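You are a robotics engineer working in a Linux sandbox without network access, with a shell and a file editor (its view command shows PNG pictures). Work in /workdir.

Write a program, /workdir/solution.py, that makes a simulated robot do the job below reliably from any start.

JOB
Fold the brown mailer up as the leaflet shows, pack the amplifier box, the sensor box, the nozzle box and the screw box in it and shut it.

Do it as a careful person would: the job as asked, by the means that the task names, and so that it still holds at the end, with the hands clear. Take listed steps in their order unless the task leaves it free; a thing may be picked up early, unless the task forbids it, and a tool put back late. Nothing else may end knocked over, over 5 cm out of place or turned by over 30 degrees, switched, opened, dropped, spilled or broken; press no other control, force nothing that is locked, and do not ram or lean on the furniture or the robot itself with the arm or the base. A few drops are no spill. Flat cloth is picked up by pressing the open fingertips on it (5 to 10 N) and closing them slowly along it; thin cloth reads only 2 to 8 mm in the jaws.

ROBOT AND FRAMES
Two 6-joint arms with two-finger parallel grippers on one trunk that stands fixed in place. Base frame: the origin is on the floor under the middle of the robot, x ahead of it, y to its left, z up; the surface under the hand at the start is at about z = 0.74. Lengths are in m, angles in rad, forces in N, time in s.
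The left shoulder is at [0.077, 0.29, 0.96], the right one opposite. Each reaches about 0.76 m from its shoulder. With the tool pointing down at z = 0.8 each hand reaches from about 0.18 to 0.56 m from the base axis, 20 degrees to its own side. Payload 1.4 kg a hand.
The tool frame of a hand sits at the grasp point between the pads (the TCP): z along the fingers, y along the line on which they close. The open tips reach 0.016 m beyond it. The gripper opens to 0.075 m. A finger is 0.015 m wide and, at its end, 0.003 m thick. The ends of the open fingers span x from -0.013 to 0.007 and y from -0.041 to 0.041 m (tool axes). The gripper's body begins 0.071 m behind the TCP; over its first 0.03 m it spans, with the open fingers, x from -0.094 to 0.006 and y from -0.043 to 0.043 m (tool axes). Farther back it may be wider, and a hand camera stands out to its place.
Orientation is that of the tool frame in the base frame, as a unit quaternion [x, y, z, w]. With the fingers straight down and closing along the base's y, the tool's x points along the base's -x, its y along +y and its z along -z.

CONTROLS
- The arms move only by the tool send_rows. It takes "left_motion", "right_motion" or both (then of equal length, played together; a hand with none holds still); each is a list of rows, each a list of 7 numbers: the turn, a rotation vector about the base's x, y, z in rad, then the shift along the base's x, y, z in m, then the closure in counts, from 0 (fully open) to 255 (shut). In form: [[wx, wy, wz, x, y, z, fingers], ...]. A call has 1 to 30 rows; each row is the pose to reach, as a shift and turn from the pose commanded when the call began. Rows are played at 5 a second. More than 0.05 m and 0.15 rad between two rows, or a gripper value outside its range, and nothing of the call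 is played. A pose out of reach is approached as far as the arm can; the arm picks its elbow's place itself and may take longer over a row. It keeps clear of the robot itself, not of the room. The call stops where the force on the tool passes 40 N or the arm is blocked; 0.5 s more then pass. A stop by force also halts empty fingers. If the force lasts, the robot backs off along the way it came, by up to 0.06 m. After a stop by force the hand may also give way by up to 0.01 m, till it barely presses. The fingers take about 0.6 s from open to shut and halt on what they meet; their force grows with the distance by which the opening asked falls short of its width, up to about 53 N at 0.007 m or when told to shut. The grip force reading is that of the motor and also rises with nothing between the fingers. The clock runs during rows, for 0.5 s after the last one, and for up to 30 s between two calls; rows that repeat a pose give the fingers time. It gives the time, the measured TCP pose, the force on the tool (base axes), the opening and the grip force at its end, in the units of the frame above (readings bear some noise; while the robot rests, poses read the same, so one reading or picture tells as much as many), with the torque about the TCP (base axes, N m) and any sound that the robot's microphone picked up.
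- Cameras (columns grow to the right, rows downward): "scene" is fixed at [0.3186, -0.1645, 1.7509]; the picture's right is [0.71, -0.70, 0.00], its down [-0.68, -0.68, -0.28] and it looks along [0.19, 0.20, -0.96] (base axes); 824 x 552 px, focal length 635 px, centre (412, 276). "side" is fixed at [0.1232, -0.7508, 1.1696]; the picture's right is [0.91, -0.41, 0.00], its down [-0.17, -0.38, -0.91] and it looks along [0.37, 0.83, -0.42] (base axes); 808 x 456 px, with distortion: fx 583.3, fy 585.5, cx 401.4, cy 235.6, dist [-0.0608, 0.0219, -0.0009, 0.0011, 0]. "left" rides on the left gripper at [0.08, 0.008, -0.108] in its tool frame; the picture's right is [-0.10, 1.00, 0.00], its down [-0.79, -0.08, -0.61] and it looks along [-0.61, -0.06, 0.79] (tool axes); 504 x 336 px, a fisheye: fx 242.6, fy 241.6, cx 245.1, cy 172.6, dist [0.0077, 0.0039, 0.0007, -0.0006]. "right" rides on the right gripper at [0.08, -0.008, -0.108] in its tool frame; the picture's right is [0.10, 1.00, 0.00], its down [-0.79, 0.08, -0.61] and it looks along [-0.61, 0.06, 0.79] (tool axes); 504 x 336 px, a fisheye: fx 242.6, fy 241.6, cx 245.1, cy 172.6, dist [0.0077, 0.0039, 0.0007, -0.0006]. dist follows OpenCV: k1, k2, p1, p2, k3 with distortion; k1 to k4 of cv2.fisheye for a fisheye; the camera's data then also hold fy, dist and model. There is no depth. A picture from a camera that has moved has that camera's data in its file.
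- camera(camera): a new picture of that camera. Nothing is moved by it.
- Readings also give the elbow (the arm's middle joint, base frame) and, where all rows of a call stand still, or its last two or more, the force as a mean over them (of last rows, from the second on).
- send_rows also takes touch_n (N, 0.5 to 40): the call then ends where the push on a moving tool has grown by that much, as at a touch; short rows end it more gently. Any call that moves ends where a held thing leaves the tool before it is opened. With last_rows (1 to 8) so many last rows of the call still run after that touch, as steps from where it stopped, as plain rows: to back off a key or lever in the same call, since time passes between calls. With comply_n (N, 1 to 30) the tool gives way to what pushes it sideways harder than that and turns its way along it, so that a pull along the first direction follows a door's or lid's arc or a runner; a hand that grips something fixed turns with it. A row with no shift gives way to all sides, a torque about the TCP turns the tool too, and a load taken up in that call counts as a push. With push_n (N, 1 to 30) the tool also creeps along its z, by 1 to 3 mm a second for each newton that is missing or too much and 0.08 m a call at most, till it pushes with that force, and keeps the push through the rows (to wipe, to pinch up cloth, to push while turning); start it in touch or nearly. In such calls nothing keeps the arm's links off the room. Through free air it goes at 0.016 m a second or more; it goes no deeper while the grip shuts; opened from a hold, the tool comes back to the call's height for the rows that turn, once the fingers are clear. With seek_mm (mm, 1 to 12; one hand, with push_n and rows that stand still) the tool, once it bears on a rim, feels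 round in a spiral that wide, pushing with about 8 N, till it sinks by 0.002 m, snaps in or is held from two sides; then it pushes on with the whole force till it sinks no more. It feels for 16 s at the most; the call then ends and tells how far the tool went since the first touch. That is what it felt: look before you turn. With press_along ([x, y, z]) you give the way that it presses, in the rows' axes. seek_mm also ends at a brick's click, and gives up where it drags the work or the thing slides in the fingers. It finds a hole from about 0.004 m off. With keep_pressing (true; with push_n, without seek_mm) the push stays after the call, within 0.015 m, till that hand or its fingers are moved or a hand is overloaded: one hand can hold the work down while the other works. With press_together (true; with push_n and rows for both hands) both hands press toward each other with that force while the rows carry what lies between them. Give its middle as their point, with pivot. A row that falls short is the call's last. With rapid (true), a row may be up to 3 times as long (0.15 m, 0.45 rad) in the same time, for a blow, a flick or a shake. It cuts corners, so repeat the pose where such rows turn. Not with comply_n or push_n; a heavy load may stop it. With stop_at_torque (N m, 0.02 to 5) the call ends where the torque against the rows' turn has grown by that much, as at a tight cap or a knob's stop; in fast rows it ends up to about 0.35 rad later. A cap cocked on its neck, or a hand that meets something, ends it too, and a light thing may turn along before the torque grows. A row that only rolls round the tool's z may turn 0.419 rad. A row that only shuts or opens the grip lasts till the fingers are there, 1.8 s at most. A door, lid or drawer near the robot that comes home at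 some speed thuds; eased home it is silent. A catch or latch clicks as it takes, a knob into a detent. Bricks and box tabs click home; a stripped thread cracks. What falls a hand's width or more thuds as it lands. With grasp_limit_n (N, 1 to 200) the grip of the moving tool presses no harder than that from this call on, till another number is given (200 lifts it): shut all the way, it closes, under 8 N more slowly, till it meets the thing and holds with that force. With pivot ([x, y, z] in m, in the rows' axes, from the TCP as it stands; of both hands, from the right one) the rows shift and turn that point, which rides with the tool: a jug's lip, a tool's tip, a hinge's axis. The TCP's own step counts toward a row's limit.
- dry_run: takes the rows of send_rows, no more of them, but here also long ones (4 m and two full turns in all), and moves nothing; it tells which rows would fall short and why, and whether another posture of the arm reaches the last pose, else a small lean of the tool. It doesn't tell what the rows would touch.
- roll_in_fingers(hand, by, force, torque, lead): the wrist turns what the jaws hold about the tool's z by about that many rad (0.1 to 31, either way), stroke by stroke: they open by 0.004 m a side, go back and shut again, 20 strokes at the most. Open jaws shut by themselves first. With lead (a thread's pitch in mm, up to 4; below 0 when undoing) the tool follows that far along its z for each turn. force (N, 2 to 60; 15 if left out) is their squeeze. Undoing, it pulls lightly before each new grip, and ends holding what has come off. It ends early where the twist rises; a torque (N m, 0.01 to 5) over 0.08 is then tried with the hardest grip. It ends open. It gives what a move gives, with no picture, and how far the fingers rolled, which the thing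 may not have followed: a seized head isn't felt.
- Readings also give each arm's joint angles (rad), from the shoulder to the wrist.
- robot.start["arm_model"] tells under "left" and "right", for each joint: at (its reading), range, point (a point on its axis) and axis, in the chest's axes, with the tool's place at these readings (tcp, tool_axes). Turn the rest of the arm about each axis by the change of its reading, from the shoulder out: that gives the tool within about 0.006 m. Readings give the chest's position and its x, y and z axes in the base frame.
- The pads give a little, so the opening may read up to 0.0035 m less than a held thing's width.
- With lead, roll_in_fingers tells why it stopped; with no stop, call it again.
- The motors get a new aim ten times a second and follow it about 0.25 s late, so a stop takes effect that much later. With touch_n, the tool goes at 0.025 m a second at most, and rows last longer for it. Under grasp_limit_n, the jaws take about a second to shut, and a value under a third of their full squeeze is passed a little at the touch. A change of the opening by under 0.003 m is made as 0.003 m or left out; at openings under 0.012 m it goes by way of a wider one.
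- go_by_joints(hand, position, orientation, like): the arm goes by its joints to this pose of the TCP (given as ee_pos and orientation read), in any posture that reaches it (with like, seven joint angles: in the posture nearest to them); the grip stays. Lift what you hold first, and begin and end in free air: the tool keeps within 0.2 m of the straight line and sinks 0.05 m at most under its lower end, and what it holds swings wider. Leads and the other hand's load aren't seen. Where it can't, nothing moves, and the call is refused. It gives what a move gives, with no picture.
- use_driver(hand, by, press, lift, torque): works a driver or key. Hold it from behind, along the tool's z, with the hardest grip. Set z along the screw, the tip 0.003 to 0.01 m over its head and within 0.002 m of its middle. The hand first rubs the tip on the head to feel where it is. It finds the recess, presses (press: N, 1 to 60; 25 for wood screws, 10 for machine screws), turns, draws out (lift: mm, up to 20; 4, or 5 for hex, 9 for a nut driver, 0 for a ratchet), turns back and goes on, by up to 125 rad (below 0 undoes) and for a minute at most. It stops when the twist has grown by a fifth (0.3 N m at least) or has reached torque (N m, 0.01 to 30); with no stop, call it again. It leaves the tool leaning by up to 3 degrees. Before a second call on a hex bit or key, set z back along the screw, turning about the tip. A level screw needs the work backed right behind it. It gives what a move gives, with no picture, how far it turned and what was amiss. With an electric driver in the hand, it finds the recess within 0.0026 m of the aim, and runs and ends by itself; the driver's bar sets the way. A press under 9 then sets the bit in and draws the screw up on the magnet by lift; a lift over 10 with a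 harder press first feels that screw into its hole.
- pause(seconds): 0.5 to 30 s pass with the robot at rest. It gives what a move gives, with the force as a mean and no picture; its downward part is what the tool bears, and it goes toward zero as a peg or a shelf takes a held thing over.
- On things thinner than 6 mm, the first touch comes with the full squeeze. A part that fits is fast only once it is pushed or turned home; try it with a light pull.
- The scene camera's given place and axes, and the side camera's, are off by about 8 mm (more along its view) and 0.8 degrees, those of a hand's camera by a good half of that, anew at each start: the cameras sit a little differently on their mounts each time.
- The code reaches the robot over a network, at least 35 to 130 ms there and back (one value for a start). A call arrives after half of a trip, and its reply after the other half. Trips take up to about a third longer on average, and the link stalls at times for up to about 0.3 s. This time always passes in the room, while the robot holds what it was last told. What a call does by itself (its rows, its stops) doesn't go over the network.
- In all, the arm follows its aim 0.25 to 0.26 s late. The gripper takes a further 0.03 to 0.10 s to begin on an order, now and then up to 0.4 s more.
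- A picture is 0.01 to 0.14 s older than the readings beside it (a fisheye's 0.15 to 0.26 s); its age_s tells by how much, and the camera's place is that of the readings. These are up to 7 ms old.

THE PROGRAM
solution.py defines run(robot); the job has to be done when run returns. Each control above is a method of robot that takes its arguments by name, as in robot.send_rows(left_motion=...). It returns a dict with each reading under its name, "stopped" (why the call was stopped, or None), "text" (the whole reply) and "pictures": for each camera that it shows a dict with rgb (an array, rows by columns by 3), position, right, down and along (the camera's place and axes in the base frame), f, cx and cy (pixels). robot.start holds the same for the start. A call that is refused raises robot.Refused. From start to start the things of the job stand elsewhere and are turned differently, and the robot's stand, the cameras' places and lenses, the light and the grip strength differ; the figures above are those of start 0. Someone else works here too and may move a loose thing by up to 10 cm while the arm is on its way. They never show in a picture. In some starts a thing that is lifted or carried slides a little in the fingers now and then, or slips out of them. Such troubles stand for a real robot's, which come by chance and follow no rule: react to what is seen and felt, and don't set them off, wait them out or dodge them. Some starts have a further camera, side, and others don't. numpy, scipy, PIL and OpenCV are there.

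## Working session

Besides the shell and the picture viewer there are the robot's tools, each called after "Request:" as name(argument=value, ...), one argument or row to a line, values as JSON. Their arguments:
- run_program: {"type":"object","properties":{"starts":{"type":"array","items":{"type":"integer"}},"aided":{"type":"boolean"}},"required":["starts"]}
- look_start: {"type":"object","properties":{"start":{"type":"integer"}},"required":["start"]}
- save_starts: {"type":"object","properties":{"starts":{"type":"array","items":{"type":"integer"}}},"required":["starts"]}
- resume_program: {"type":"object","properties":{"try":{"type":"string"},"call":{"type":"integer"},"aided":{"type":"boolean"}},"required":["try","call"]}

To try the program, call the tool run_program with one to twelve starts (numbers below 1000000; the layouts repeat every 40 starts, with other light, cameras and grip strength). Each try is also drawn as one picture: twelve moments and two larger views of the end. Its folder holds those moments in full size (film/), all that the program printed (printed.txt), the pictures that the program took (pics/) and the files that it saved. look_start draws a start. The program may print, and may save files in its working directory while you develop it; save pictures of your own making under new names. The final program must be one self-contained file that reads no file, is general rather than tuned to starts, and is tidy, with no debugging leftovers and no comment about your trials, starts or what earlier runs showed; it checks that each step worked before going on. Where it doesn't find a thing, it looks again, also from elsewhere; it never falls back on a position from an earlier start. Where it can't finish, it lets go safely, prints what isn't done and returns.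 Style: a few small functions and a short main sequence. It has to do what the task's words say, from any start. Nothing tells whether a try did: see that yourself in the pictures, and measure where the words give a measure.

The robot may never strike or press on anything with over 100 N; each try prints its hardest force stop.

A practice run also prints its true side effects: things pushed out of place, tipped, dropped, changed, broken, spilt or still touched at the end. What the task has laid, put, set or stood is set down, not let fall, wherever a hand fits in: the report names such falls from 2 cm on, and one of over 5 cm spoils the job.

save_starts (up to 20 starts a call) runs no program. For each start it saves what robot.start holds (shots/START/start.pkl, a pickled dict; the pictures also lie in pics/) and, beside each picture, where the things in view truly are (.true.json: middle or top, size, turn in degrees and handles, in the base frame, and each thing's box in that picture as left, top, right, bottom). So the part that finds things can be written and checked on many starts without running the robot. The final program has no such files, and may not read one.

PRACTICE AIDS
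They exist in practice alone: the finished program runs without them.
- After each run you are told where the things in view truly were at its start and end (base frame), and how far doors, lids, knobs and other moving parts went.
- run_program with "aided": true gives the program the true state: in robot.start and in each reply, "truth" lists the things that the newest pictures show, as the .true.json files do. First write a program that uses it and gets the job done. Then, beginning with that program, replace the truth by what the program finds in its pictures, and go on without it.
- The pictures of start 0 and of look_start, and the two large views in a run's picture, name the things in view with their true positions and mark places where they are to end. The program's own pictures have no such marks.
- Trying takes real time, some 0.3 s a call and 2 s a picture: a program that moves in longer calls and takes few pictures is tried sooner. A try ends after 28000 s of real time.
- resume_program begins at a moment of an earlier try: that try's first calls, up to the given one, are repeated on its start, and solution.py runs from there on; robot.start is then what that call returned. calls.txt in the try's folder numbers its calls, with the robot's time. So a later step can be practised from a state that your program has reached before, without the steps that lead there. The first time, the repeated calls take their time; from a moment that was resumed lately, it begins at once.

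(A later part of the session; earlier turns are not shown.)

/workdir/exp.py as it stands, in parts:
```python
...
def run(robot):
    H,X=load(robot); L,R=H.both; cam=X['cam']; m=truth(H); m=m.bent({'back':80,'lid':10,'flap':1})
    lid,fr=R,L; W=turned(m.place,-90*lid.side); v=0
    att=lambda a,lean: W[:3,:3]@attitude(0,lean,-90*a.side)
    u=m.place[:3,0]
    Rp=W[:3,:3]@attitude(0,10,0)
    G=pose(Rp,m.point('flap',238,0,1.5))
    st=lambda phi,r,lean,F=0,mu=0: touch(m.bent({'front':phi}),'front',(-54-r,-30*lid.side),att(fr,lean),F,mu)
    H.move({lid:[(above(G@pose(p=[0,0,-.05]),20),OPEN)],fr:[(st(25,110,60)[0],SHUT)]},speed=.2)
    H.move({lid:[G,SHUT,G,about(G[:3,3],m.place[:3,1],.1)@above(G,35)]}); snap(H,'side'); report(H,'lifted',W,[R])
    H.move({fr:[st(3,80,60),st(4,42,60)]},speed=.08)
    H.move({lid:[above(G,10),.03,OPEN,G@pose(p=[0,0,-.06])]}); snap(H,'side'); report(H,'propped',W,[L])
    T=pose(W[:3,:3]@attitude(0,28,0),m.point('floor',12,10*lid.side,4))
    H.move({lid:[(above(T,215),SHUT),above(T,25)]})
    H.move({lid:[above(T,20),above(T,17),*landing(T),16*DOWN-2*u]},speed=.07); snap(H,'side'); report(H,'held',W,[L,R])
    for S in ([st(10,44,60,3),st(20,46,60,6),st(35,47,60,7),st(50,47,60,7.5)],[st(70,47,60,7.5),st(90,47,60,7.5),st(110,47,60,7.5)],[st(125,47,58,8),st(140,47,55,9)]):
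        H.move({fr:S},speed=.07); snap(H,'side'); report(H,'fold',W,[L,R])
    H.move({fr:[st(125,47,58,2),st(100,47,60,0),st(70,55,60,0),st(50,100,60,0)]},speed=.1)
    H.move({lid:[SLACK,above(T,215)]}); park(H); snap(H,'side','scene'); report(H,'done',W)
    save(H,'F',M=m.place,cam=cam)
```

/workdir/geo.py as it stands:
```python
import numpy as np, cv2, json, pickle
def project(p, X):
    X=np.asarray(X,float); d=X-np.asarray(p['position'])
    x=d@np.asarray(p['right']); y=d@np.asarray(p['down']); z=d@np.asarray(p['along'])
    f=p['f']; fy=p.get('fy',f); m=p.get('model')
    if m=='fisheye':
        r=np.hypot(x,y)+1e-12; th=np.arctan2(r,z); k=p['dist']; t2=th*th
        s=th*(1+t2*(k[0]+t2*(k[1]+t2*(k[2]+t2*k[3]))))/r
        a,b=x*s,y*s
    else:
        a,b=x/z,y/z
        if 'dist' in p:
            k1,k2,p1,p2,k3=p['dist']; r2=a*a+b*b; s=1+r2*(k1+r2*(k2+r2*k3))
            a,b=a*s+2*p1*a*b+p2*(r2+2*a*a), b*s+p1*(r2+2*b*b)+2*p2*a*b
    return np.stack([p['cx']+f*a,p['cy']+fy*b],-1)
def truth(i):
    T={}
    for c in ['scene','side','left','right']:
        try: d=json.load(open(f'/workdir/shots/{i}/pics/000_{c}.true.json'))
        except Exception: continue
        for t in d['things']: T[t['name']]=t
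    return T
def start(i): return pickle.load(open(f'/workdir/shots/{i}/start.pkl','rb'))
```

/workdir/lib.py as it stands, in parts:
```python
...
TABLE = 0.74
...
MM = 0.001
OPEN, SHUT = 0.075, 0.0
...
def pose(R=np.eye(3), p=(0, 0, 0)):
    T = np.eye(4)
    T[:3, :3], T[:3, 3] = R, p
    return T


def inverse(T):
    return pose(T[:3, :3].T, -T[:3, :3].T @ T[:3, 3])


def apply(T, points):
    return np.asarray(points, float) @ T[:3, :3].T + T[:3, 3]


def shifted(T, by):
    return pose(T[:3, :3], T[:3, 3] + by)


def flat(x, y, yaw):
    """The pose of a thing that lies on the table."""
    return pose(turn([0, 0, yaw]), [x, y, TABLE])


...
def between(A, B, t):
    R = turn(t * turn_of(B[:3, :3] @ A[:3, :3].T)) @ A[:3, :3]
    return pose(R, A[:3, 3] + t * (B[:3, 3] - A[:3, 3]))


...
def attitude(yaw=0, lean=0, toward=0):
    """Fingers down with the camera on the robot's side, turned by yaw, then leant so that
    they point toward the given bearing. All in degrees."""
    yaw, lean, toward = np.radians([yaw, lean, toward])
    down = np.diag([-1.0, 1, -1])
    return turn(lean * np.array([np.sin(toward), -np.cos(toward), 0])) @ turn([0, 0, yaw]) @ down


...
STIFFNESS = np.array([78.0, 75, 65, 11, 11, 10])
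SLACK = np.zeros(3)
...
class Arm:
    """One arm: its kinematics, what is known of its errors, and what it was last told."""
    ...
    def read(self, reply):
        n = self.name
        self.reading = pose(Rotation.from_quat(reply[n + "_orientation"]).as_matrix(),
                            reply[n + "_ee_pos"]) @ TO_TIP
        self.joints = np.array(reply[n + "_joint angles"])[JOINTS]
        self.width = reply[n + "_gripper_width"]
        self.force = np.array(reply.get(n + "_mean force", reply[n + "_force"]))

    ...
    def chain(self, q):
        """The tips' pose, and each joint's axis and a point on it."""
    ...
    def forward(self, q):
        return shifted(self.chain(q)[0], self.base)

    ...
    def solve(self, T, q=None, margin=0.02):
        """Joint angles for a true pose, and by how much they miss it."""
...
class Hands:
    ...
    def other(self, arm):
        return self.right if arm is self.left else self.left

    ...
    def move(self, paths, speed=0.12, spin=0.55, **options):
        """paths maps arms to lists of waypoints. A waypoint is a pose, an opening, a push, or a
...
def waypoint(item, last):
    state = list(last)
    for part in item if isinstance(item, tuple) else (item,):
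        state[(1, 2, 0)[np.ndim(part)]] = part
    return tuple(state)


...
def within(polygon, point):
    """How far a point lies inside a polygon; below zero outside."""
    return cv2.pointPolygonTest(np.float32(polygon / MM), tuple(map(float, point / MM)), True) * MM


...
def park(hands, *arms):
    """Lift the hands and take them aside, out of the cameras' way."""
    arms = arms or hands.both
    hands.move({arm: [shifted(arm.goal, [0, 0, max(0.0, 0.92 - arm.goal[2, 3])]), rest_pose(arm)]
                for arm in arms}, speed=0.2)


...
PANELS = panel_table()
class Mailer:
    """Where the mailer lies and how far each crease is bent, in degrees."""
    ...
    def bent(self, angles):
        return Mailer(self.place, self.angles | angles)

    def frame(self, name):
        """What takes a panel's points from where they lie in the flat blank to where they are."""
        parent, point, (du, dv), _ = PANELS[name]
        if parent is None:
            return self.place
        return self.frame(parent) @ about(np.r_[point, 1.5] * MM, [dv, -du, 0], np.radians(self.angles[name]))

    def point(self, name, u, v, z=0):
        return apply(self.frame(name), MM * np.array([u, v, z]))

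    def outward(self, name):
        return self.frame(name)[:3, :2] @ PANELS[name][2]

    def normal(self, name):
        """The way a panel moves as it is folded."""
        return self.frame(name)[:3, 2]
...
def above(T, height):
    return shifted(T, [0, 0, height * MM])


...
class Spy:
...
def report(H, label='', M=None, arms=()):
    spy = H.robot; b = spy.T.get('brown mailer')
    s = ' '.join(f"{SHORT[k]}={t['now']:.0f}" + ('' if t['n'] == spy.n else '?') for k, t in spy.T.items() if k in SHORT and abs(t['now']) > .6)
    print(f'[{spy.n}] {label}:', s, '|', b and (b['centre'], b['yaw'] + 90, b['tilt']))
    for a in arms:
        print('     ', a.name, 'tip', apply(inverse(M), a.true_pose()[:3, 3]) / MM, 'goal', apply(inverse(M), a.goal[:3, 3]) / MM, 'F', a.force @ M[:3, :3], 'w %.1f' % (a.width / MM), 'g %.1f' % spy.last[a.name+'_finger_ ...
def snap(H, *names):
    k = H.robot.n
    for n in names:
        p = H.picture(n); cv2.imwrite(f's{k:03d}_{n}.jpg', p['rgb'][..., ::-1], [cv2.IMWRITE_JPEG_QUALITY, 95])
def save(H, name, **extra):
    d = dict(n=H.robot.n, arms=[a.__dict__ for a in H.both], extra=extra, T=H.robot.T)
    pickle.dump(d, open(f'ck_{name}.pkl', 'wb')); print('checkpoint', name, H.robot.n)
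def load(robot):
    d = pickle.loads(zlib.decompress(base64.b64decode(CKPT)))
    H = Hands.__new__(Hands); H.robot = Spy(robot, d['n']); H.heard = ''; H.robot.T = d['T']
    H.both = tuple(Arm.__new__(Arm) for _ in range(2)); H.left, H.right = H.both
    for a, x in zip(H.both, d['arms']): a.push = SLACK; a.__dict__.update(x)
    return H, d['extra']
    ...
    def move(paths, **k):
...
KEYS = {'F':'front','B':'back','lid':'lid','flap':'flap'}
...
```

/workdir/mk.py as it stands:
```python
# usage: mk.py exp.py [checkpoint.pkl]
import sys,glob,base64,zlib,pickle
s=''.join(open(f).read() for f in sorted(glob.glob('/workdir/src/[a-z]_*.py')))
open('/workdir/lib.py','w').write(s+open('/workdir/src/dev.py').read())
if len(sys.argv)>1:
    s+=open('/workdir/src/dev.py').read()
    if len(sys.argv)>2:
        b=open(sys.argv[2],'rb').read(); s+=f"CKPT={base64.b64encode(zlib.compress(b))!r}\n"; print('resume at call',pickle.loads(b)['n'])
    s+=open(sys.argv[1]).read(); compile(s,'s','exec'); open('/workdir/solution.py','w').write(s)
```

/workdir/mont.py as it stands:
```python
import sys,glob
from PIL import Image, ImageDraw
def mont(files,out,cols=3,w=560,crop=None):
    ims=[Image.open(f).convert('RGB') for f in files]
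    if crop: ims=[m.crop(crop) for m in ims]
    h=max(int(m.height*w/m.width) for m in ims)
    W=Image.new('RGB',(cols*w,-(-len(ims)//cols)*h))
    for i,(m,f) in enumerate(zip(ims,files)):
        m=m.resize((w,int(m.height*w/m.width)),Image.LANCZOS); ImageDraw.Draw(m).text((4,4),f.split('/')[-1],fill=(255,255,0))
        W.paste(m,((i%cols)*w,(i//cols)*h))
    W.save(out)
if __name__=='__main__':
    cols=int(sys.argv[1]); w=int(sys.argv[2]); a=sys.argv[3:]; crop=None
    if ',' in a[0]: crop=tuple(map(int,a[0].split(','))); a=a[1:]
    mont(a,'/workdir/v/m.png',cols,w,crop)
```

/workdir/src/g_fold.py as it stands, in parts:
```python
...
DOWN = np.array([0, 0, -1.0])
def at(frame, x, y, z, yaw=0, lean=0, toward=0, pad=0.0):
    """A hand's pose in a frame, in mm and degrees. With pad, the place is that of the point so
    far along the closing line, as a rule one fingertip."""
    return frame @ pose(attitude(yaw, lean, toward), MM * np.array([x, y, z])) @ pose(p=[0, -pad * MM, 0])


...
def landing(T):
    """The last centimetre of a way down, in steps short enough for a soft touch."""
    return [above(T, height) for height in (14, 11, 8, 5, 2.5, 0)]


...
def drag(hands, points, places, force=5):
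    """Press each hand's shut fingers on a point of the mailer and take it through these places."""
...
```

View /workdir/v/m.png

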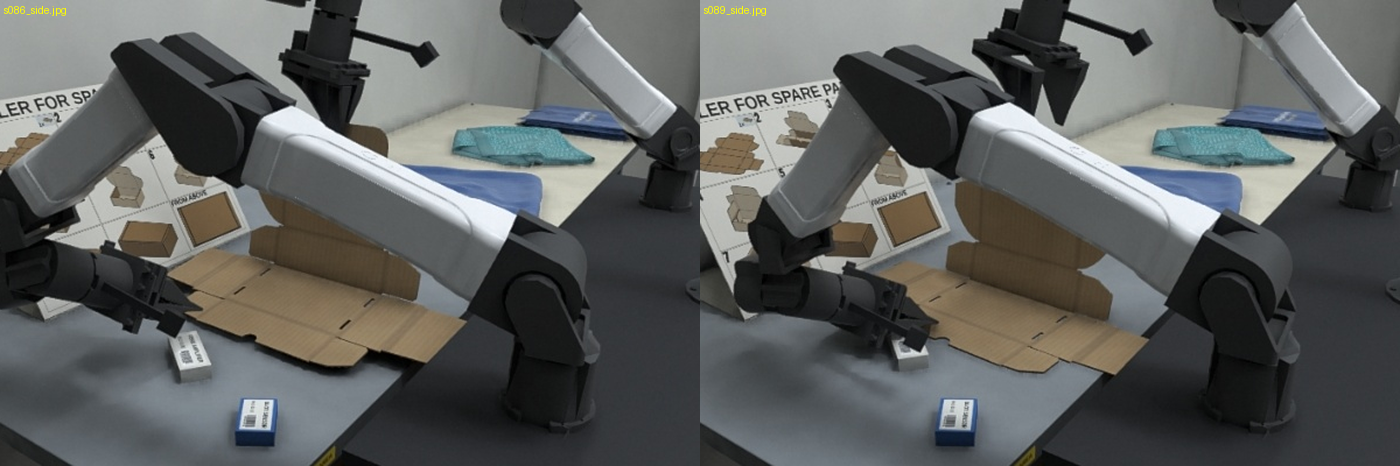

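```bash
cd /workdir; python3 - <<'E'
s=open('exp.py').read()
s=s.replace("above(G,35)","above(G,60)").replace("above(G,10)","above(G,4)").replace("snap(H,'side'); report(H,'lifted',W,[R])","")
open('exp.py','w').write(s)
E
python3 mk.py exp.py runs/043_start8/ck_B.pkl
```

```text
resume at call 82
```

Request:
resume_program(
  try="043_start8",
  call=82,
  aided=true,
)

```text
start 8: the program ran to its end; ended at 172 s after 21 calls; force stops 0; side effects: none; picture: runs/046_start8/film.png
truly, at the start (base frame, m): brown mailer middle [0.401, 0.007, 0.741], turned -88.0 degrees; amplifier box middle [0.462, 0.265, 0.749], turned 133.0 degrees; brown mailer inside top [0.405, 0.007, 0.743], turned -88.0 degrees; sensor box middle [0.324, 0.325, 0.749], turned 123.0 degrees; nozzle box middle [0.532, -0.334, 0.749], turned -128.0 degrees; screw box middle [0.513, -0.239, 0.749], turned -66.0 degrees; brown mailer left front ear middle [0.315, 0.118, 0.741], turned to -0.0 degrees (shut 90.0, open 0.0); brown mailer left wall top middle [0.396, 0.162, 0.741], turned to 0.0 degrees (shut 90.0, open 0.0); brown mailer left inner wall middle [0.395, 0.194, 0.741], turned to 0.0 degrees (shut 90.0, open 0.0); brown mailer left outer wall middle [0.397, 0.13, 0.741], turned to -0.0 degrees (shut 90.0, open 0.0); brown mailer front wall middle [0.318, 0.005, 0.741], turned to 0.0 degrees (shut 90.0, open 0.0); brown mailer left back ear middle [0.479, 0.123, 0.741], turned to 0.0 degrees (shut 90.0, open 0.0); brown mailer back wall middle [0.484, 0.01, 0.741], turned to -0.0 degrees (shut 90.0, open 0.0); blue t-shirt middle [0.478, -0.602, 0.73], its own corners (two of the hem, then the upper outer ends) [[0.555, -0.418, 0.722], [0.627, -0.493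, 0.722], [0.454, -0.602, 0.733], [0.508, -0.618, 0.729]], the middle of its top edge [0.684, -0.715, 0.732], 29% lying open; brown mailer right front ear middle [0.322, -0.109, 0.741], turned to -0.0 degrees (shut 90.0, open 0.0); brown mailer left lid wing middle [0.562, 0.115, 0.741], turned to 0.0 degrees (shut 90.0, open 0.0)
truly, at the end (base frame, m): brown mailer middle [0.443, 0.08, 0.741], turned 175.0 degrees; amplifier box middle [0.466, 0.239, 0.749], turned 142.0 degrees; brown mailer inside top [0.443, 0.076, 0.743], turned 175.0 degrees; sensor box middle [0.324, 0.325, 0.749], turned 123.0 degrees; nozzle box middle [0.532, -0.334, 0.749], turned -128.0 degrees; screw box middle [0.515, -0.232, 0.749], turned -66.0 degrees; brown mailer right front ear middle [0.335, 0.153, 0.767], turned to -0.9 degrees (shut 90.0, open 0.0); blue t-shirt middle [0.478, -0.602, 0.73], its own corners (two of the hem, then the upper outer ends) [[0.555, -0.418, 0.722], [0.627, -0.493, 0.722], [0.454, -0.602, 0.733], [0.508, -0.618, 0.729]], the middle of its top edge [0.684, -0.715, 0.732], 29% lying open; brown mailer front wall middle [0.449, 0.144, 0.769], turned to 70.2 degrees (shut 90.0, open 0.0); brown mailer right inner wall middle [0.257, 0.096, 0.742], turned to -0.0 degrees (shut 90.0, open 0.0); brown mailer right wall top middle [0.289, 0.094, 0.742], turned to 0.0 degrees (shut 90.0, open 0.0); brown mailer right outer wall middle [0.321, 0.091, 0.742], turned to 0.0 degrees (shut 90.0, open 0.0); spare lead coupler middle [0.238, 0.848, 0.807], turned 0.0 degrees; brown mailer right lid wing middle [0.334, 0.015, 0.85], turned to 0.1 degrees (shut 90.0, open 0.0)
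truly, parts that move: brown mailer left front ear turns from 90 (shut) to 0 (open) degrees: -0 at the start, -5.5 to 0.4 on the way, -0.9 at the end; brown mailer left wall top turns from 90 (shut) to 0 (open) degrees: 0 at the start, -0.2 to 0 on the way, -0.2 at the end; brown mailer left inner wall turns from 90 (shut) to 0 (open) degrees: 0 at the start, 0 to 0.1 on the way, 0.1 at the end; brown mailer left outer wall turns from 90 (shut) to 0 (open) degrees: -0 at the start, -0 to 0.7 on the way, 0.1 at the end; brown mailer front wall turns from 90 (shut) to 0 (open) degrees: 0 at the start, 0 to 137.8 on the way, 70.2 at the end; brown mailer left back ear turns from 90 (shut) to 0 (open) degrees: 0 at the start, -0.3 to 0 on the way, -0.3 at the end; brown mailer back wall turns from 90 (shut) to 0 (open) degrees: -0 at the start, -0 to 77.1 on the way, 76 at the end; brown mailer right front ear turns from 90 (shut) to 0 (open) degrees: -0 at the start, -5.5 to 0.4 on the way, -0.9 at the end
[89] propped: B=77 lid=11 | ([0.442, 0.083, 0.751], 267.0, 10)
      left tip [29.3 96.3  6.5] goal [30.  96.   2.9] F [ 5.4  2.2 -1.9] w 0.0 g 39.5 rot 0.9
[92] held: F=14 B=77 Ro=1 lid=11 | ([0.442, 0.083, 0.745], 267.0, 4)
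      left tip [29.7 96.5  5.7] goal [30.  96.   2.9] F [ 4.7  3.4 -1. ] w 0.0 g 38.9 rot 0.7
      right tip [-15.  -10.3   3.8] goal [-10. -12.   4.] F [-1.5 -3.7 18.3] w 0.0 g 39.5 rot 0.5
[94] fold: Lo=1 F=45 B=77 Ro=1 lid=11 | ([0.442, 0.082, 0.747], 267.0, 5)
      left tip [30.1 79.6 35. ] goal [30.  85.4 36.5] F [ 12.3   8.7 -10.5] w 0.0 g 39.2 rot 1.7
      right tip [-15.3 -10.1   4.3] goal [-10. -12.   4.] F [-1.8 -2.8 20.4] w 0.0 g 39.4 rot 0.5
[96] fold: F=118 B=76 Ro=1 lid=10 | ([0.443, 0.08, 0.741], 265.0, 0)
      left tip [24.7 32.7 38.4] goal [30.  39.3 46.2] F [ 7.2  6.1 -2.2] w 0.0 g 39.0 rot 1.1
      right tip [-14.6 -12.2   0.9] goal [-10. -12.   4.] F [-1.1 -1.  20. ] w 0.0 g 39.5 rot 0.4
[98] fold: Lfe=-6 F=138 B=76 Rfe=-6 lid=10 | ([0.443, 0.08, 0.741], 265.0, 0)
      left tip [23.4 19.9 27.2] goal [30.  19.  32.9] F [8.1 6.5 3.4] w 0.0 g 39.2 rot 1.6
      right tip [-14.6 -12.2   0.9] goal [-10. -12.   4.] F [-0.4 -0.5 19.7] w 0.0 g 38.5 rot 0.4
[103] done: Lfe=-1? F=70 B=76? Rfe=-1 lid=10? | ([0.443, 0.08, 0.741], 265.0, 0)
checkpoint F 103
```

```bash
cd /workdir
grep -h -A12 '"brown mailer left front ear"' shots/8/pics/000_scene.true.json | head -40 | tr -d ' \n'; echo; python3 - <<'E'
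import geo
T=geo.truth(8)
for k,t in T.items():
    if 'mailer' in k and 'right' not in k: print(k,{a:b for a,b in t.items() if a not in('name','box')})
E
cat runs/028_start8/printed.txt | cut -c1-200
```

```text
{"time_s":0.0,"things":[{"name":"brownmailer","centre":[0.401,0.007,0.741],"size":[0.186,0.108,0.003],"yaw":-88.0,"tilt":0,"foot_top_z":[0.74,0.743],"box":[294,287,429,384]},{"name":"amplifierbox","centre":[0.462,0.265,0.749],"size":[0.084,0.036,0.018],"yaw":133.0,"tilt":0,"foot_top_z":[0.74,0.758],"box":[223,231,245,244]},{"name":"brownmailerinside","top":[0.405,0.007,0.743],"size":[0.142,0.081],"yaw":-88.0},{"name":"sensorbox","centre":[0.324,0.325,0.749],"size":[0.056,0.038,0.018],"yaw":123.0,"tilt":0,"foot_top_z":[0.74,0.758],"box":[134,315,174,340]},{"name":"nozzlebox","centre":[0.532,-0.334,0.749],"size":[0.072,0.028,0.018],"yaw":-128.0,"tilt":0,"foot_top_z":[0.74,0.758],"box":[574,290,620,339]},{"name":"screwbox","centre":[0.513,-0.239,0.749],"size":[0.046,0.034,0.018],"yaw":-66.0,"tilt":0,"foot_top_z":[0.74,0.758],"box":[517,295,552,323]},{"name":"brownmailerleftfrontear","centre":[0.315,0.118,0.741],"handles":[[0.319,0.137,0.741]],"moves":"turns","axis":[1.0,0.03,0.0],"pivot":[0.314,0.094,0.741],"now":-0.0,"shut_open":[90.0,0.0],"box":[257,348,295,388]},{"name":"brownmailerleftwalltop","centre":[0.396,0.162,0.741],"moves":"turns","axis":[1.0,0.03,0.0],"pivot":[0.396,0.158,0.741],"now":0.0,"shut_open":[90.0,0.0],"box":[255,279,279,341]},{"name":"brownmailerleftinnerwall","centre":[0.395,0.194,0.741],"handles":[[0.394,0.214,0.741]],"moves":"turns","axis":[1.0,0.03,0.0],"pivot":[0.396,0.165,0.741],"now":0.0,"shut_open":[90.0,0.0],"box":[228,274,275,340]},{"name":"brownmailerleftouterwall","centre":[0.397,0.13,0.741],"moves":"turns","axis":[1.0,0.03,0.0],"pivot":[0.398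,0.1,0.741],"now":-0.0,"shut_open":[90.0,0.0],"box":[258,278,315,353]},{"name":"brownmailerfrontwall","centre":[0.318,0.005,0.741],"moves":"turns","axis":[-0.03,1.0,0.0],"pivot":[0.347,0.005,0.741],"now":0.0,"shut_open":[90.0,0.0],"box":[284,353,409,420]},{"name":"brownmailerleftbackear","centre":[0.479,0.123,0.741],"handles":[[0.474,0.141,0.741]],"moves":"turns","axis":[1.0,0.03,0.0],"pivot":[0.482,0.1,0.741],"now":0.0,"shut_open":[90.0,0.0],"box":[288,253,327,286]},{"name":"brownmailerbackwall","centre":[0.484,0.01,0.741],"moves":"turns","axis":[0.03,-1.0,0.0],"pivot":[0.455,0.009,0.741],"now":-0.0,"shut_open":[90.0,0.0],"box":[317,254,436,316]},{"name":"bluet-shirt","centre":[0.478,-0.602,0.73],"corners":[[0.555,-0.418,0.722],[0.295,-0.511,0.721],[0.358,-0.766,0.73],[0.685,-0.716,0.722]],"top_z":0.76,"own_corners":[[0.555,-0.418,0.722],[0.627,-0.493,0.722],[0.454,-0.602,0.733],[0.508,-0.618,0.729]],"lies_open":0.29,"neck":[0.684,-0.715,0.732],"box":[648,273,824,509]},{"name":"brownmailerrightfrontear","centre":[0.322,-0.109,0.741],"handles":[[0.327,-0.127,0.741]],"moves":"turns","axis":[-1.0,-0.03,0.0],"pivot":[0.32,-0.085,0.741],"now":-0.0,"shut_open":[90.0,0.0],"box":[400,385,440,422]},{"name":"brownmailerleftlidwing","centre":[0.562,0.115,0.741],"handles":[[0.573,0.135,0.741]],"moves":"turns","axis":[1.0,0.03,0.0],"pivot":[0.561,0.094,0.741],"now":0.0,"shut_open":[90.0,0.0],"box":[312,201,349,254]}]}
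brown mailer {'centre': [0.401, 0.007, 0.741], 'size': [0.186, 0.108, 0.003], 'yaw': -88.0, 'tilt': 0, 'foot_top_z': [0.74, 0.743]}
brown mailer inside {'top': [0.405, 0.007, 0.743], 'size': [0.142, 0.081], 'yaw': -88.0}
brown mailer left front ear {'centre': [0.315, 0.118, 0.741], 'handles': [[0.319, 0.137, 0.741]], 'moves': 'turns', 'axis': [1.0, 0.03, 0.0], 'pivot': [0.314, 0.094, 0.741], 'now': -0.0, 'shut_open': [90.0, 0.0]}
brown mailer left wall top {'centre': [0.396, 0.162, 0.741], 'moves': 'turns', 'axis': [1.0, 0.03, 0.0], 'pivot': [0.396, 0.158, 0.741], 'now': 0.0, 'shut_open': [90.0, 0.0]}
brown mailer left inner wall {'centre': [0.395, 0.194, 0.741], 'handles': [[0.394, 0.214, 0.741]], 'moves': 'turns', 'axis': [1.0, 0.03, 0.0], 'pivot': [0.396, 0.165, 0.741], 'now': 0.0, 'shut_open': [90.0, 0.0]}
brown mailer left outer wall {'centre': [0.397, 0.13, 0.741], 'moves': 'turns', 'axis': [1.0, 0.03, 0.0], 'pivot': [0.398, 0.1, 0.741], 'now': -0.0, 'shut_open': [90.0, 0.0]}
brown mailer front wall {'centre': [0.318, 0.005, 0.741], 'moves': 'turns', 'axis': [-0.03, 1.0, 0.0], 'pivot': [0.347, 0.005, 0.741], 'now': 0.0, 'shut_open': [90.0, 0.0]}
brown mailer left back ear {'centre': [0.479, 0.123, 0.741], 'handles': [[0.474, 0.141, 0.741]], 'moves': 'turns', 'axis': [1.0, 0.03, 0.0], 'pivot': [0.482, 0.1, 0.741], 'now': 0.0, 'shut_open': [90.0, 0.0]}
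brown mailer back wall {'centre': [0.484, 0.01, 0.741], 'moves': 'turns', 'axis': [0.03, -1.0, 0.0], 'pivot': [0.455, 0.009, 0.741], 'now': -0.0, 'shut_open': [90.0, 0.0]}
brown mailer left lid wing {'centre': [0.562, 0.115, 0.741], 'handles': [[0.573, 0.135, 0.741]], 'moves': 'turns', 'axis': [1.0, 0.03, 0.0], 'pivot': [0.561, 0.094, 0.741], 'now': 0.0, 'shut_open': [90.0, 0.0]}
[47] squeeze: Lo=1 | ([0.405, 0.005, 0.742], 2.0, 0)
      left tip [  0.6 169.8   3.6] goal [  0.  177.2   3.9] F [-7.3 14.   1.6] w 75.0 g 0.5 rot 1.2
      right tip [  -1.1 -173.6    3.1] goal [   0.  -177.2    3.9] F [ -7.1 -14.9   0.7] w 75.0 g 0.3 rot 0.9
[48] arc: Lt=11 Li=47 Ri=48 Rt=10 | ([0.404, 0.006, 0.741], 2.0, 0)
      left tip [ -0.  147.3  47.4] goal [  0.  138.9  60.8] F [-1.6  7.   4.8] w 75.0 g 0.2 rot 2.4
      right tip [  -2.9 -148.5   47.2] goal [   0.  -138.9   60.8] F [-0.9 -7.3  4.8] w 75.0 g 0.6 rot 3.2
[53] end: Lt=-1 Li=19 Ri=20 | ([0.404, 0.011, 0.742], 1.0, 0)
```

```bash
cd /workdir; cat >> src/g_fold.py <<'E'


def touch(shape, panel, spot, R, force=0, drag=0):
    """A waypoint on which shut fingers push a panel on, sliding toward its crease if there is drag."""
    return pose(R, shape.point(panel, *spot)), force * (shape.normal(panel) - drag * shape.outward(panel))
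E
cat > exp.py <<'E'
def run(robot):
    H,X=load(robot); L,R=H.both; cam=X['cam']; m=truth(H); m=m.bent({'back':76,'lid':10,'flap':1})
    lid=R; s=lid.side
    def grip(m): return pose(m.place[:3,:3]@attitude(-90*s,25,-90*s),m.point('flap',238,s*30,1.5))
    G=grip(m); goal=Mailer(flat(.385,0,0),m.angles)
    H.move({lid:[(above(G@pose(p=[0,0,-.05]),20),OPEN)]},speed=.2)
    H.move({lid:[G,SHUT,G,above(G,45),*[above(grip(Mailer(between(m.place,goal.place,t),m.angles)),45) for t in (.33,.66,1)],above(grip(goal),3),.03,OPEN,grip(goal)@pose(p=[0,0,-.07])]})
    park(H); m=truth(H); report(H,'turned'); W=m.place
    save(H,'turn',M=m.place,cam=cam)
    for arm in H.both:
        s=arm.side; hold=H.other(arm)
        T=at(W,-5,-s*35,4,0,35,90*s)
        H.move({hold:[(above(T,130),SHUT)]},speed=.2); H.move({hold:[above(T,20),*landing(T),10*DOWN]},speed=.08)
        for name,e,atts in (('front ear',-1,[(-80,30,-45),(-60,30,-60),(-30,30,-80),(0,30,-90),(0,25,-100),(0,25,-110)]),('back ear',1,[(0,45,-100),(0,50,-95),(0,50,-90),(-15,50,-80),(-35,45,-65),(-55,40,-55)])):
            P=[touch(m.bent({(name,s):a}),(name,s),(e*(54+22),s*128),W[:3,:3]@attitude(y*s,l,t*s),f) for a,f,(y,l,t) in zip((-25,25,60,90,120,145),(0,2,2.5,2.5,2.5,2.5),atts)]
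            out=np.array([0,s*.06,.05])
            H.move({arm:[(shifted(P[0][0],out+[0,0,.04]),SHUT),shifted(P[0][0],out),P[0]]},speed=.15)
            H.move({arm:P[1:]},speed=.08); snap(H,'scene',arm.name); report(H,name,W,[arm])
            H.move({arm:[(P[-2][0],SLACK),P[-3][0],shifted(P[-4][0],[0,s*.02,0]),shifted(P[-4][0],out+[0,s*.02,.04])]},speed=.12)
        H.move({hold:[SLACK,above(T,130)]}); park(H)
    m=truth(H); report(H,'ears')
    save(H,'ears',M=m.place,cam=cam)
E
python3 mk.py exp.py runs/046_start8/ck_F.pkl
```

```text
resume at call 103
```

Request:
resume_program(
  try="046_start8",
  call=103,
  aided=true,
)

```text
start 8: the program ran to its end; ended at 264 s after 38 calls; force stops 0; side effects: none; picture: runs/047_start8/film.png
truly, at the start (base frame, m): brown mailer middle [0.401, 0.007, 0.741], turned -88.0 degrees; amplifier box middle [0.462, 0.265, 0.749], turned 133.0 degrees; brown mailer inside top [0.405, 0.007, 0.743], turned -88.0 degrees; sensor box middle [0.324, 0.325, 0.749], turned 123.0 degrees; nozzle box middle [0.532, -0.334, 0.749], turned -128.0 degrees; screw box middle [0.513, -0.239, 0.749], turned -66.0 degrees; brown mailer left front ear middle [0.315, 0.118, 0.741], turned to -0.0 degrees (shut 90.0, open 0.0); brown mailer left wall top middle [0.396, 0.162, 0.741], turned to 0.0 degrees (shut 90.0, open 0.0); brown mailer left inner wall middle [0.395, 0.194, 0.741], turned to 0.0 degrees (shut 90.0, open 0.0); brown mailer left outer wall middle [0.397, 0.13, 0.741], turned to -0.0 degrees (shut 90.0, open 0.0); brown mailer front wall middle [0.318, 0.005, 0.741], turned to 0.0 degrees (shut 90.0, open 0.0); brown mailer left back ear middle [0.479, 0.123, 0.741], turned to 0.0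 degrees (shut 90.0, open 0.0); brown mailer back wall middle [0.484, 0.01, 0.741], turned to -0.0 degrees (shut 90.0, open 0.0); blue t-shirt middle [0.478, -0.602, 0.73], its own corners (two of the hem, then the upper outer ends) [[0.555, -0.418, 0.722], [0.627, -0.493, 0.722], [0.454, -0.602, 0.733], [0.508, -0.618, 0.729]], the middle of its top edge [0.684, -0.715, 0.732], 29% lying open; brown mailer right front ear middle [0.322, -0.109, 0.741], turned to -0.0 degrees (shut 90.0, open 0.0); brown mailer left lid wing middle [0.562, 0.115, 0.741], turned to 0.0 degrees (shut 90.0, open 0.0)
truly, at the end (base frame, m): brown mailer middle [0.367, 0.021, 0.741], turned -81.0 degrees; amplifier box middle [0.466, 0.239, 0.749], turned 141.0 degrees; brown mailer inside top [0.371, 0.022, 0.743], turned -81.0 degrees; sensor box middle [0.324, 0.325, 0.749], turned 123.0 degrees; nozzle box middle [0.532, -0.334, 0.749], turned -128.0 degrees; screw box middle [0.515, -0.232, 0.749], turned -66.0 degrees; brown mailer left inner wall middle [0.338, 0.206, 0.742], turned to 0.0 degrees (shut 90.0, open 0.0); brown mailer left wall top middle [0.343, 0.174, 0.742], turned to -0.1 degrees (shut 90.0, open 0.0); brown mailer left front ear middle [0.286, 0.124, 0.767], turned to -1.3 degrees (shut 90.0, open 0.0); brown mailer left outer wall middle [0.348, 0.142, 0.742], turned to 0.1 degrees (shut 90.0, open 0.0); blue t-shirt middle [0.478, -0.602, 0.73], its own corners (two of the hem, then the upper outer ends) [[0.555, -0.418, 0.722], [0.627, -0.493, 0.722], [0.454, -0.602, 0.733], [0.508, -0.618, 0.729]], the middle of its top edge [0.684, -0.715, 0.732], 29% lying open; brown mailer right inner wall middle [0.396, -0.163, 0.742], turned to -0.0 degrees (shut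 90.0, open 0.0); brown mailer left back ear middle [0.416, 0.141, 0.768], turned to 28.5 degrees (shut 90.0, open 0.0); brown mailer right front ear middle [0.324, -0.1, 0.768], turned to 5.1 degrees (shut 90.0, open 0.0); brown mailer left lid wing middle [0.473, 0.13, 0.831], turned to 63.7 degrees (shut 90.0, open 0.0); brown mailer right wall top middle [0.391, -0.132, 0.742], turned to 0.9 degrees (shut 90.0, open 0.0)
truly, parts that move: brown mailer left front ear turns from 90 (shut) to 0 (open) degrees: -0 at the start, -5.5 to 0.4 on the way, -1.3 at the end; brown mailer left wall top turns from 90 (shut) to 0 (open) degrees: 0 at the start, -0.2 to 0 on the way, -0.1 at the end; brown mailer left inner wall turns from 90 (shut) to 0 (open) degrees: 0 at the start, 0 to 0.1 on the way, 0 at the end; brown mailer left outer wall turns from 90 (shut) to 0 (open) degrees: -0 at the start, -0 to 0.8 on the way, 0.1 at the end; brown mailer front wall turns from 90 (shut) to 0 (open) degrees: 0 at the start, 0 to 137.8 on the way, 70.2 at the end; brown mailer left back ear turns from 90 (shut) to 0 (open) degrees: 0 at the start, -0.3 to 28.6 on the way, 28.5 at the end; brown mailer back wall turns from 90 (shut) to 0 (open) degrees: -0 at the start, -0 to 78.8 on the way, 42.1 at the end; brown mailer right front ear turns from 90 (shut) to 0 (open) degrees: -0 at the start, -5.5 to 5.1 on the way, 5.1 at the end
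[111] turned: Lfe=-1 Lo=1 F=70? B=79? Rfe=-1 lid=10? | ([0.394, -0.002, 0.742], -1.0, 0)
checkpoint turn 111
[117] front ear: Lfe=-1 F=59 B=50 Rfe=-1 Ro=1 lid=10? Rw=-2? | ([0.38, 0.027, 0.741], 0.0, 0)
      left tip [-54.   56.6  30.6] goal [-39.9  59.7  30.1] F [-8.   3.7  1.9] w 0.0 g 38.8 rot 3.0
[122] back ear: Lfe=-1? F=59 Lbe=28 B=52 Rfe=-1 Lw=126 Rt=1 Ro=1 lid=10 Rw=-2? | ([0.381, 0.016, 0.742], 0.0, 0)
      left tip [ 80.8 106.6  37.9] goal [35.7 59.7 27.6] F [ 3.2 11.8 -0.1] w 0.0 g 39.5 rot 12.6
[131] front ear: Lfe=-1? F=70 Lbe=28 B=30 Rfe=5 Lw=64? Rt=1 lid=2 Rbe=-1 Rw=-8? | ([0.367, 0.021, 0.741], 9.0, 0)
      right tip [-53.1 -56.7  30.3] goal [-39.9 -59.7  30.1] F [-4.5 -1.7  1.9] w 0.0 g 39.6 rot 2.7
[136] back ear: Lfe=-1? F=70 Lbe=28 B=30 Rfe=5 Lw=64? Rt=1 lid=2? Rbe=-1 Rw=-8 | ([0.367, 0.021, 0.741], 9.0, 0)
      right tip [ 48.  -52.3  36.1] goal [ 35.7 -59.7  27.6] F [ 0.1  0.  -0.2] w 0.0 g 39.2 rot 3.1
[141] ears: Lfe=-1 F=70? Lbe=28 B=42? Rfe=5 Lw=64 Rt=1 lid=2? Rbe=-1? Rw=-8? | ([0.367, 0.021, 0.741], 9.0, 0)
checkpoint ears 141
```

```bash
cd /workdir; python3 mont.py 3 560 runs/047_start8/s109_scene.jpg runs/047_start8/s115_*.jpg runs/047_start8/s120_*.jpg runs/047_start8/s109_side.jpg; ls runs/047_start8/*.jpg | tr '\n' ' '
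```

```text
runs/047_start8/s103_scene.jpg runs/047_start8/s103_side.jpg runs/047_start8/s109_scene.jpg runs/047_start8/s109_side.jpg runs/047_start8/s115_left.jpg runs/047_start8/s115_scene.jpg runs/047_start8/s120_left.jpg runs/047_start8/s120_scene.jpg runs/047_start8/s129_right.jpg runs/047_start8/s129_scene.jpg runs/047_start8/s134_right.jpg runs/047_start8/s134_scene.jpg runs/047_start8/s139_scene.jpg runs/047_start8/s139_side.jpg 
```

View /workdir/v/m.png

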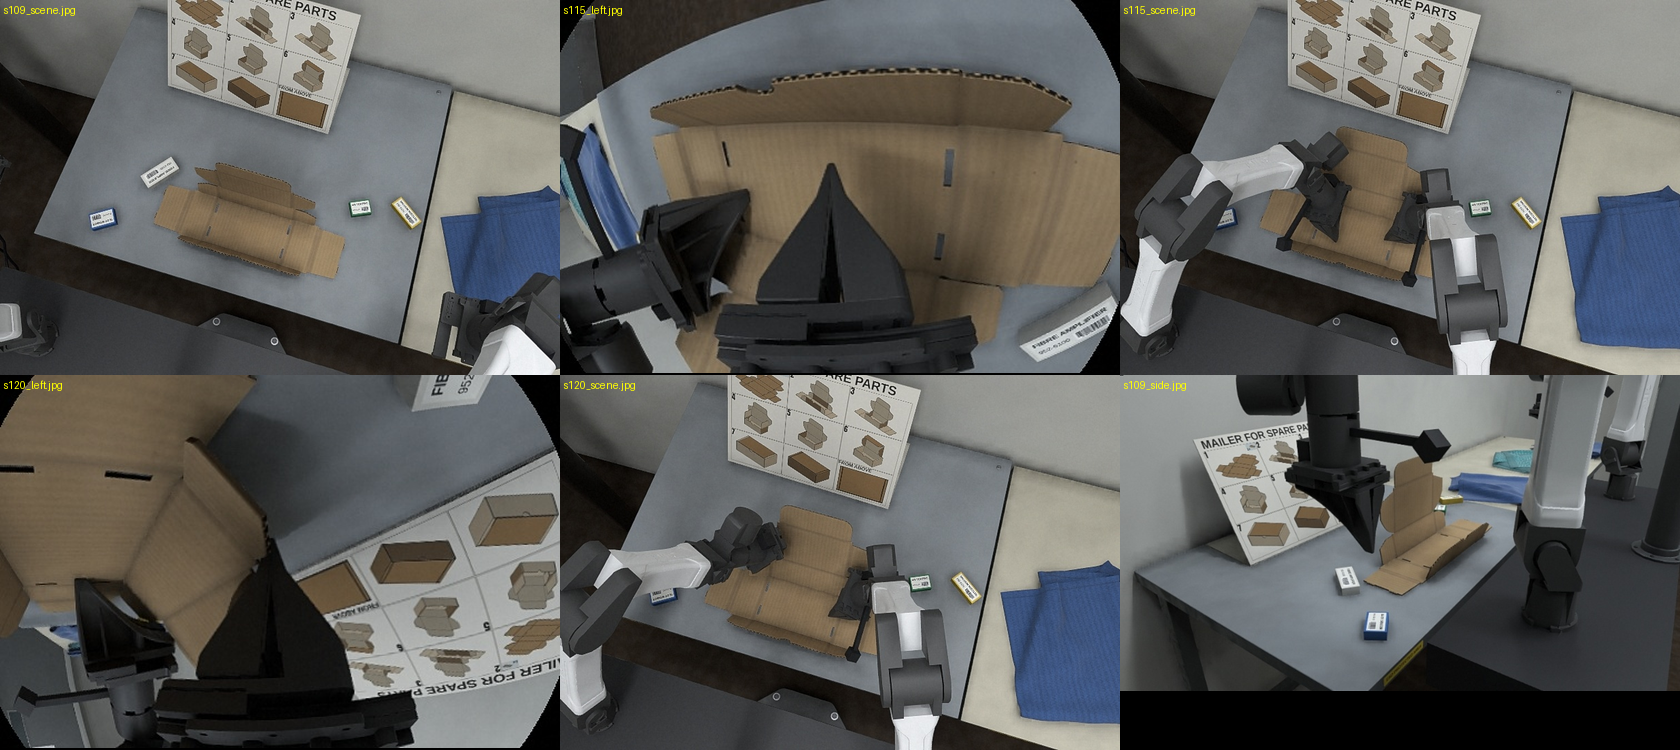

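```bash
cd /workdir
cat > sim.py <<'E'
from lib import *
from scipy.spatial import ConvexHull
import pickle, itertools
def _box(x,y,z): return np.array(list(itertools.product(x,y,z)),float)
def _cyl(c,r,z): return np.array([(c+r*np.cos(a),r*np.sin(a),k) for a in np.arange(8)*np.pi/4 for k in z])
def solids(opening,side):
    out={}
    secs=[(0,-6,1.5),(-25,-27,5.5),(-52,-50,16),(-60,-68,20),(-72,-94,24),(-87,-94,24)]
    for s in (1,-1):
        for i,(a,b) in enumerate(zip(secs,secs[1:])):
            out[f'f{"+-"[s<0]}{i}']=np.array([(x,s*(opening/MM/2+y),z) for z,x0,t in (a,b) for x in (x0,5) for y in (0,t)])
    out['body']=_box((-94,6),(-43,43),(-87,-117)); out['wrist']=_cyl(-44,30,(-117,-230)); out['motor']=_box((-125,-44),(-30,30),(-190,-250))
    out['cam']=_box((66,98),(8*side-14,8*side+14),(-112,-144)); out['rod']=np.r_[_box((-20,),(-5,5),(-145,-158)),_box((70,),(8*side-5,8*side+5),(-126,-138))]
    return out
_c={}
def hulls(opening,side):
    k=(round(opening,4),side)
    if k not in _c: _c[k]={n:(p*MM,ConvexHull(p*MM).equations) for n,p in solids(opening,side).items()}
    return _c[k]
def _grid(poly,step=3):
    poly=np.array(poly,float); lo,hi=poly.min(0),poly.max(0)
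    P=[(u,v) for u in np.arange(lo[0],hi[0],step*2) for v in np.arange(lo[1],hi[1],step*2) if within(poly*MM,np.array([u,v])*MM)>0]
    for a,b in zip(poly,np.roll(poly,-1,0)): P+=list(np.linspace(a,b,int(np.linalg.norm(b-a)/step)+2))
    return np.c_[np.array(P),np.full(len(P),1.5)]*MM
GRID={n:_grid(p[3]) for n,p in PANELS.items()}
NAME={v:k for k,v in KEYS.items()}|{'floor':'floor'}
def sd(T,opening,side,P):
    Q=apply(inverse(T),P); best=(9,'')
    for n,(p,e) in hulls(opening,side).items():
        d=(Q@e[:,:3].T+e[:,3]).max(1).min()
        if d<best[0]: best=(d,n)
    return best
def clear(T,opening,side,m,limit=8):
    r={}
    for n in PANELS:
        d,w=sd(T,opening,side,apply(m.frame(n),GRID[n])); d=d/MM-1.5
        if d<limit: r[NAME[n]]=f'{d:.0f}{w}'
    d,w=min((apply(T,p)[:,2].min()-TABLE,n) for n,(p,e) in hulls(opening,side).items())
    if d/MM<limit: r['table']=f'{d/MM:.0f}{w}'
    return r
def cloud(T,opening,side):
    P=[]
    for p,e in hulls(opening,side).values():
        for a,b in itertools.combinations(p,2): P+=list(np.linspace(a,b,4))
    return apply(T,np.array(P))
def hand_gap(A,a,B,b): return min(sd(A,a,1,cloud(B,b,-1)),sd(B,b,-1,cloud(A,a,1)))[0]/MM
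def arms(ck='runs/047_start8/ck_turn.pkl'):
    d=pickle.load(open(ck,'rb')); A=[Arm.__new__(Arm) for _ in range(2)]
    for a,x in zip(A,d['arms']): a.push=SLACK; a.__dict__.update(x)
    return A
def told(arm,T,push=SLACK):
    q,e=arm.solve(T,arm.home if not hasattr(arm,'_q') else arm._q); arm._q=q; arm.goal_joints=q; arm.lead=np.zeros(6)
    tips,axes,points=arm.chain(q)
    margin=np.degrees(np.minimum(q-arm.offset-arm.limits[:,0],arm.limits[:,1]-q+arm.offset))
    return arm.forward(q+np.cross(axes,tips[:3,3]-points)@push/STIFFNESS),e/MM,margin.min()
def check(arm,items,other=None):
    """items: (waypoint, mailer, label)"""
    last=(None,0.0,SLACK)
    for w,m,label in items:
        last=waypoint(w,last); T,o,f=last; C,e,mg=told(arm,T,f); s=''
        if other is not None:
            a=(C,o,*other) if arm.side>0 else (*other,C,o); s='gap %.0f'%hand_gap(*a)
        print(label,'ik %.0f mg %.0f'%(e,mg),s,clear(T,o,arm.side,m))
def draw(scenes,out='v/m.png',size=380,scale=.95,views=((0,0),(90,0),(0,90),(35,30))):
    rows=[]
    for m,hs in scenes:
        row=[]
        for az,el in views:
            img=np.full((size,size,3),255,np.uint8); a,e=np.radians([az,el])
            look=np.array([np.cos(a)*np.cos(e),np.sin(a)*np.cos(e),-np.sin(e)]); right=np.array([np.sin(a),-np.cos(a),0]); down=np.cross(look,right)
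            c=m.place[:3,3]+[0,0,.08]; pr=lambda P: np.int32(np.c_[(P-c)@right,(P-c)@down]/MM*scale+size/2)
            for n,p in PANELS.items(): cv2.polylines(img,[pr(apply(m.frame(n),np.c_[np.array(p[3]),np.full(len(p[3]),1.5)]*MM))],True,(30,90,170),1,cv2.LINE_AA)
            for T,o,s in hs:
                for p,_ in hulls(o,s).values(): cv2.polylines(img,[cv2.convexHull(pr(apply(T,p)))],True,(200,60,0) if s>0 else (0,130,0),1,cv2.LINE_AA)
            row.append(img)
        rows.append(np.hstack(row))
    cv2.imwrite(out,np.vstack(rows))
E
python3 mk.py; cat > t.py <<'E'
from sim import *
L,R=arms(); m=Mailer(flat(.41,0,0),{'front':70,'back':77,'lid':10}); W=m.place; s=1
T=at(W,3,-s*45,4,90*s,30,90*s); check(R,[((T,10*DOWN),m,'hold'),(above(T,100),m,'up'),(above(T,200),m,'up')]); O=(told(R,T,10*DOWN)[0],0.)
for name,e,atts in (('front ear',-1,[(-80,30,-45),(-60,30,-60),(-30,30,-80),(0,30,-90),(0,25,-100),(0,25,-110)]),('back ear',1,[(0,45,-100),(0,50,-95),(0,50,-90),(-15,50,-80),(-35,45,-65),(-55,40,-55)])):
    it=[]
    for a,f,(y,l,t) in zip((-25,25,60,90,120,145),(0,2,2.5,2.5,2.5,2.5),atts):
        sh=m.bent({(name,s):a}); it.append((touch(sh,(name,s),(e*(54+22),s*128),W[:3,:3]@attitude(y*s,l,t*s),f),m.bent({(name,s):max(a,0)}),f'{name} {a}'))
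    check(L,it,O)
draw([(it[3][1],[(it[3][0][0],0,1),(T,0,-1)])])
E
python3 t.py
```

```text
hold ik 0 mg 61  {'floor': '0f+0', 'table': '2f+0'}
up ik 0 mg 49  {}
up ik 0 mg 27  {}
front ear -25 ik 0 mg 29 gap 26 {'Lfe': '4f+1'}
front ear 25 ik 0 mg 41 gap 25 {'Lfe': '-4f-0'}
front ear 60 ik 0 mg 59 gap 28 {'Lfe': '-3f-0', 'Lw': '3f+3'}
front ear 90 ik 0 mg 61 gap 33 {'Lfe': '-0f-0', 'Lw': '-1f+3'}
front ear 120 ik 0 mg 55 gap 22 {'lid': '-3body', 'flap': '8body', 'Lfe': '-2f-0', 'Lw': '-3body'}
front ear 145 ik 0 mg 50 gap 18 {'lid': '-1body', 'Lfe': '-2f-0', 'Lw': '-1body'}
back ear -25 ik 0 mg 32 gap 96 {}
back ear 25 ik 0 mg 39 gap 99 {'Lbe': '-2f-0'}
back ear 60 ik 0 mg 40 gap 82 {'Lbe': '-2f+0'}
back ear 90 ik 0 mg 44 gap 43 {'Lbe': '-1f-0', 'Lw': '-8body'}
back ear 120 ik 0 mg 56 gap 25 {'lid': '0f-3', 'flap': '4f-3', 'Lbe': '-2f-0', 'Lw': '-15body'}
back ear 145 ik 0 mg 57 gap 19 {'lid': '-5body', 'flap': '-4body', 'Lbe': '-2f-0', 'Lw': '-3body'}
```

```bash
cd /workdir; cat > t.py <<'E'
from sim import *
L,R=arms(); m=Mailer(flat(.41,0,0),{'front':70,'back':77,'lid':10}); W=m.place; s=1
T=at(W,3,-s*45,4,90*s,30,90*s); O=(told(R,T,10*DOWN)[0],0.)
def show(name,e,atts,h=22,l=38):
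    it=[]
    for a,f,(y,ln,t) in zip((-25,25,60,90,120,145),(0,2,2.5,2.5,2.5,2.5),atts):
        sh=m.bent({(name,s):a}); it.append((touch(sh,(name,s),(e*(54+h),s*(90+l)),W[:3,:3]@attitude(y*s,ln,t*s),f),m.bent({(name,s):max(a,0)}),f'{name} {a}'))
    check(L,it,O)
show('front ear',-1,[(-80,45,-80)]*6)
show('front ear',-1,[(-60,45,-75)]*3+[(-60,40,-90)]*3)
show('back ear',1,[(0,55,-90),(0,55,-90),(-20,58,-80),(-45,58,-65),(-55,50,-55),(-55,45,-50)])
show('back ear',1,[(15,55,-90),(15,55,-90),(15,60,-80),(20,60,-65),(-20,55,-50),(-45,45,-45)])
E
python3 t.py
```

```text
front ear -25 ik 0 mg 31 gap 54 {'Lfe': '0f+0'}
front ear 25 ik 0 mg 39 gap 38 {'Lfe': '-3f+0'}
front ear 60 ik 0 mg 44 gap 30 {'Lfe': '-3f-0'}
front ear 90 ik 0 mg 46 gap 24 {'Lfe': '-3f-0'}
front ear 120 ik 0 mg 46 gap 21 {'Lfe': '-2f-0'}
front ear 145 ik 0 mg 44 gap 17 {'Lfe': '-2f-0'}
front ear -25 ik 0 mg 30 gap 47 {'Lfe': '-3f+0'}
front ear 25 ik 0 mg 38 gap 33 {'Lfe': '-4f+0'}
front ear 60 ik 0 mg 43 gap 28 {'Lfe': '-3f+0'}
front ear 90 ik 0 mg 52 gap 24 {'lid': '8f+3', 'Lfe': '-3f-0'}
front ear 120 ik 0 mg 53 gap 18 {'Lfe': '-1f-0'}
front ear 145 ik 0 mg 54 gap 16 {'Lfe': '0f+0'}
back ear -25 ik 0 mg 35 gap 108 {'Lbe': '6f-1'}
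back ear 25 ik 0 mg 35 gap 106 {'Lbe': '-2f-0'}
back ear 60 ik 0 mg 35 gap 64 {'Lbe': '-2f-0', 'Lw': '7f-3'}
back ear 90 ik 0 mg 43 gap 31 {'Lbe': '-2f+0', 'Lw': '4f+4', 'Li': '7cam', 'table': '6cam'}
back ear 120 ik 0 mg 44 gap 21 {'Lbe': '-2f-0'}
back ear 145 ik 0 mg 50 gap 18 {'lid': '3body', 'flap': '4body', 'Lbe': '-1f-0', 'Lw': '5body'}
back ear -25 ik 0 mg 35 gap 99 {}
back ear 25 ik 0 mg 35 gap 93 {'Lbe': '-2f+0'}
back ear 60 ik 0 mg 32 gap 82 {'Lbe': '-2f+0'}
back ear 90 ik 0 mg 43 gap 71 {'Lbe': '-2f-0'}
back ear 120 ik 0 mg 40 gap 28 {'Lbe': '-2f-0', 'Lw': '1f+3'}
back ear 145 ik 0 mg 50 gap 18 {'lid': '2body', 'flap': '3f+3', 'Lbe': '-1f-0', 'Lw': '0body'}
```

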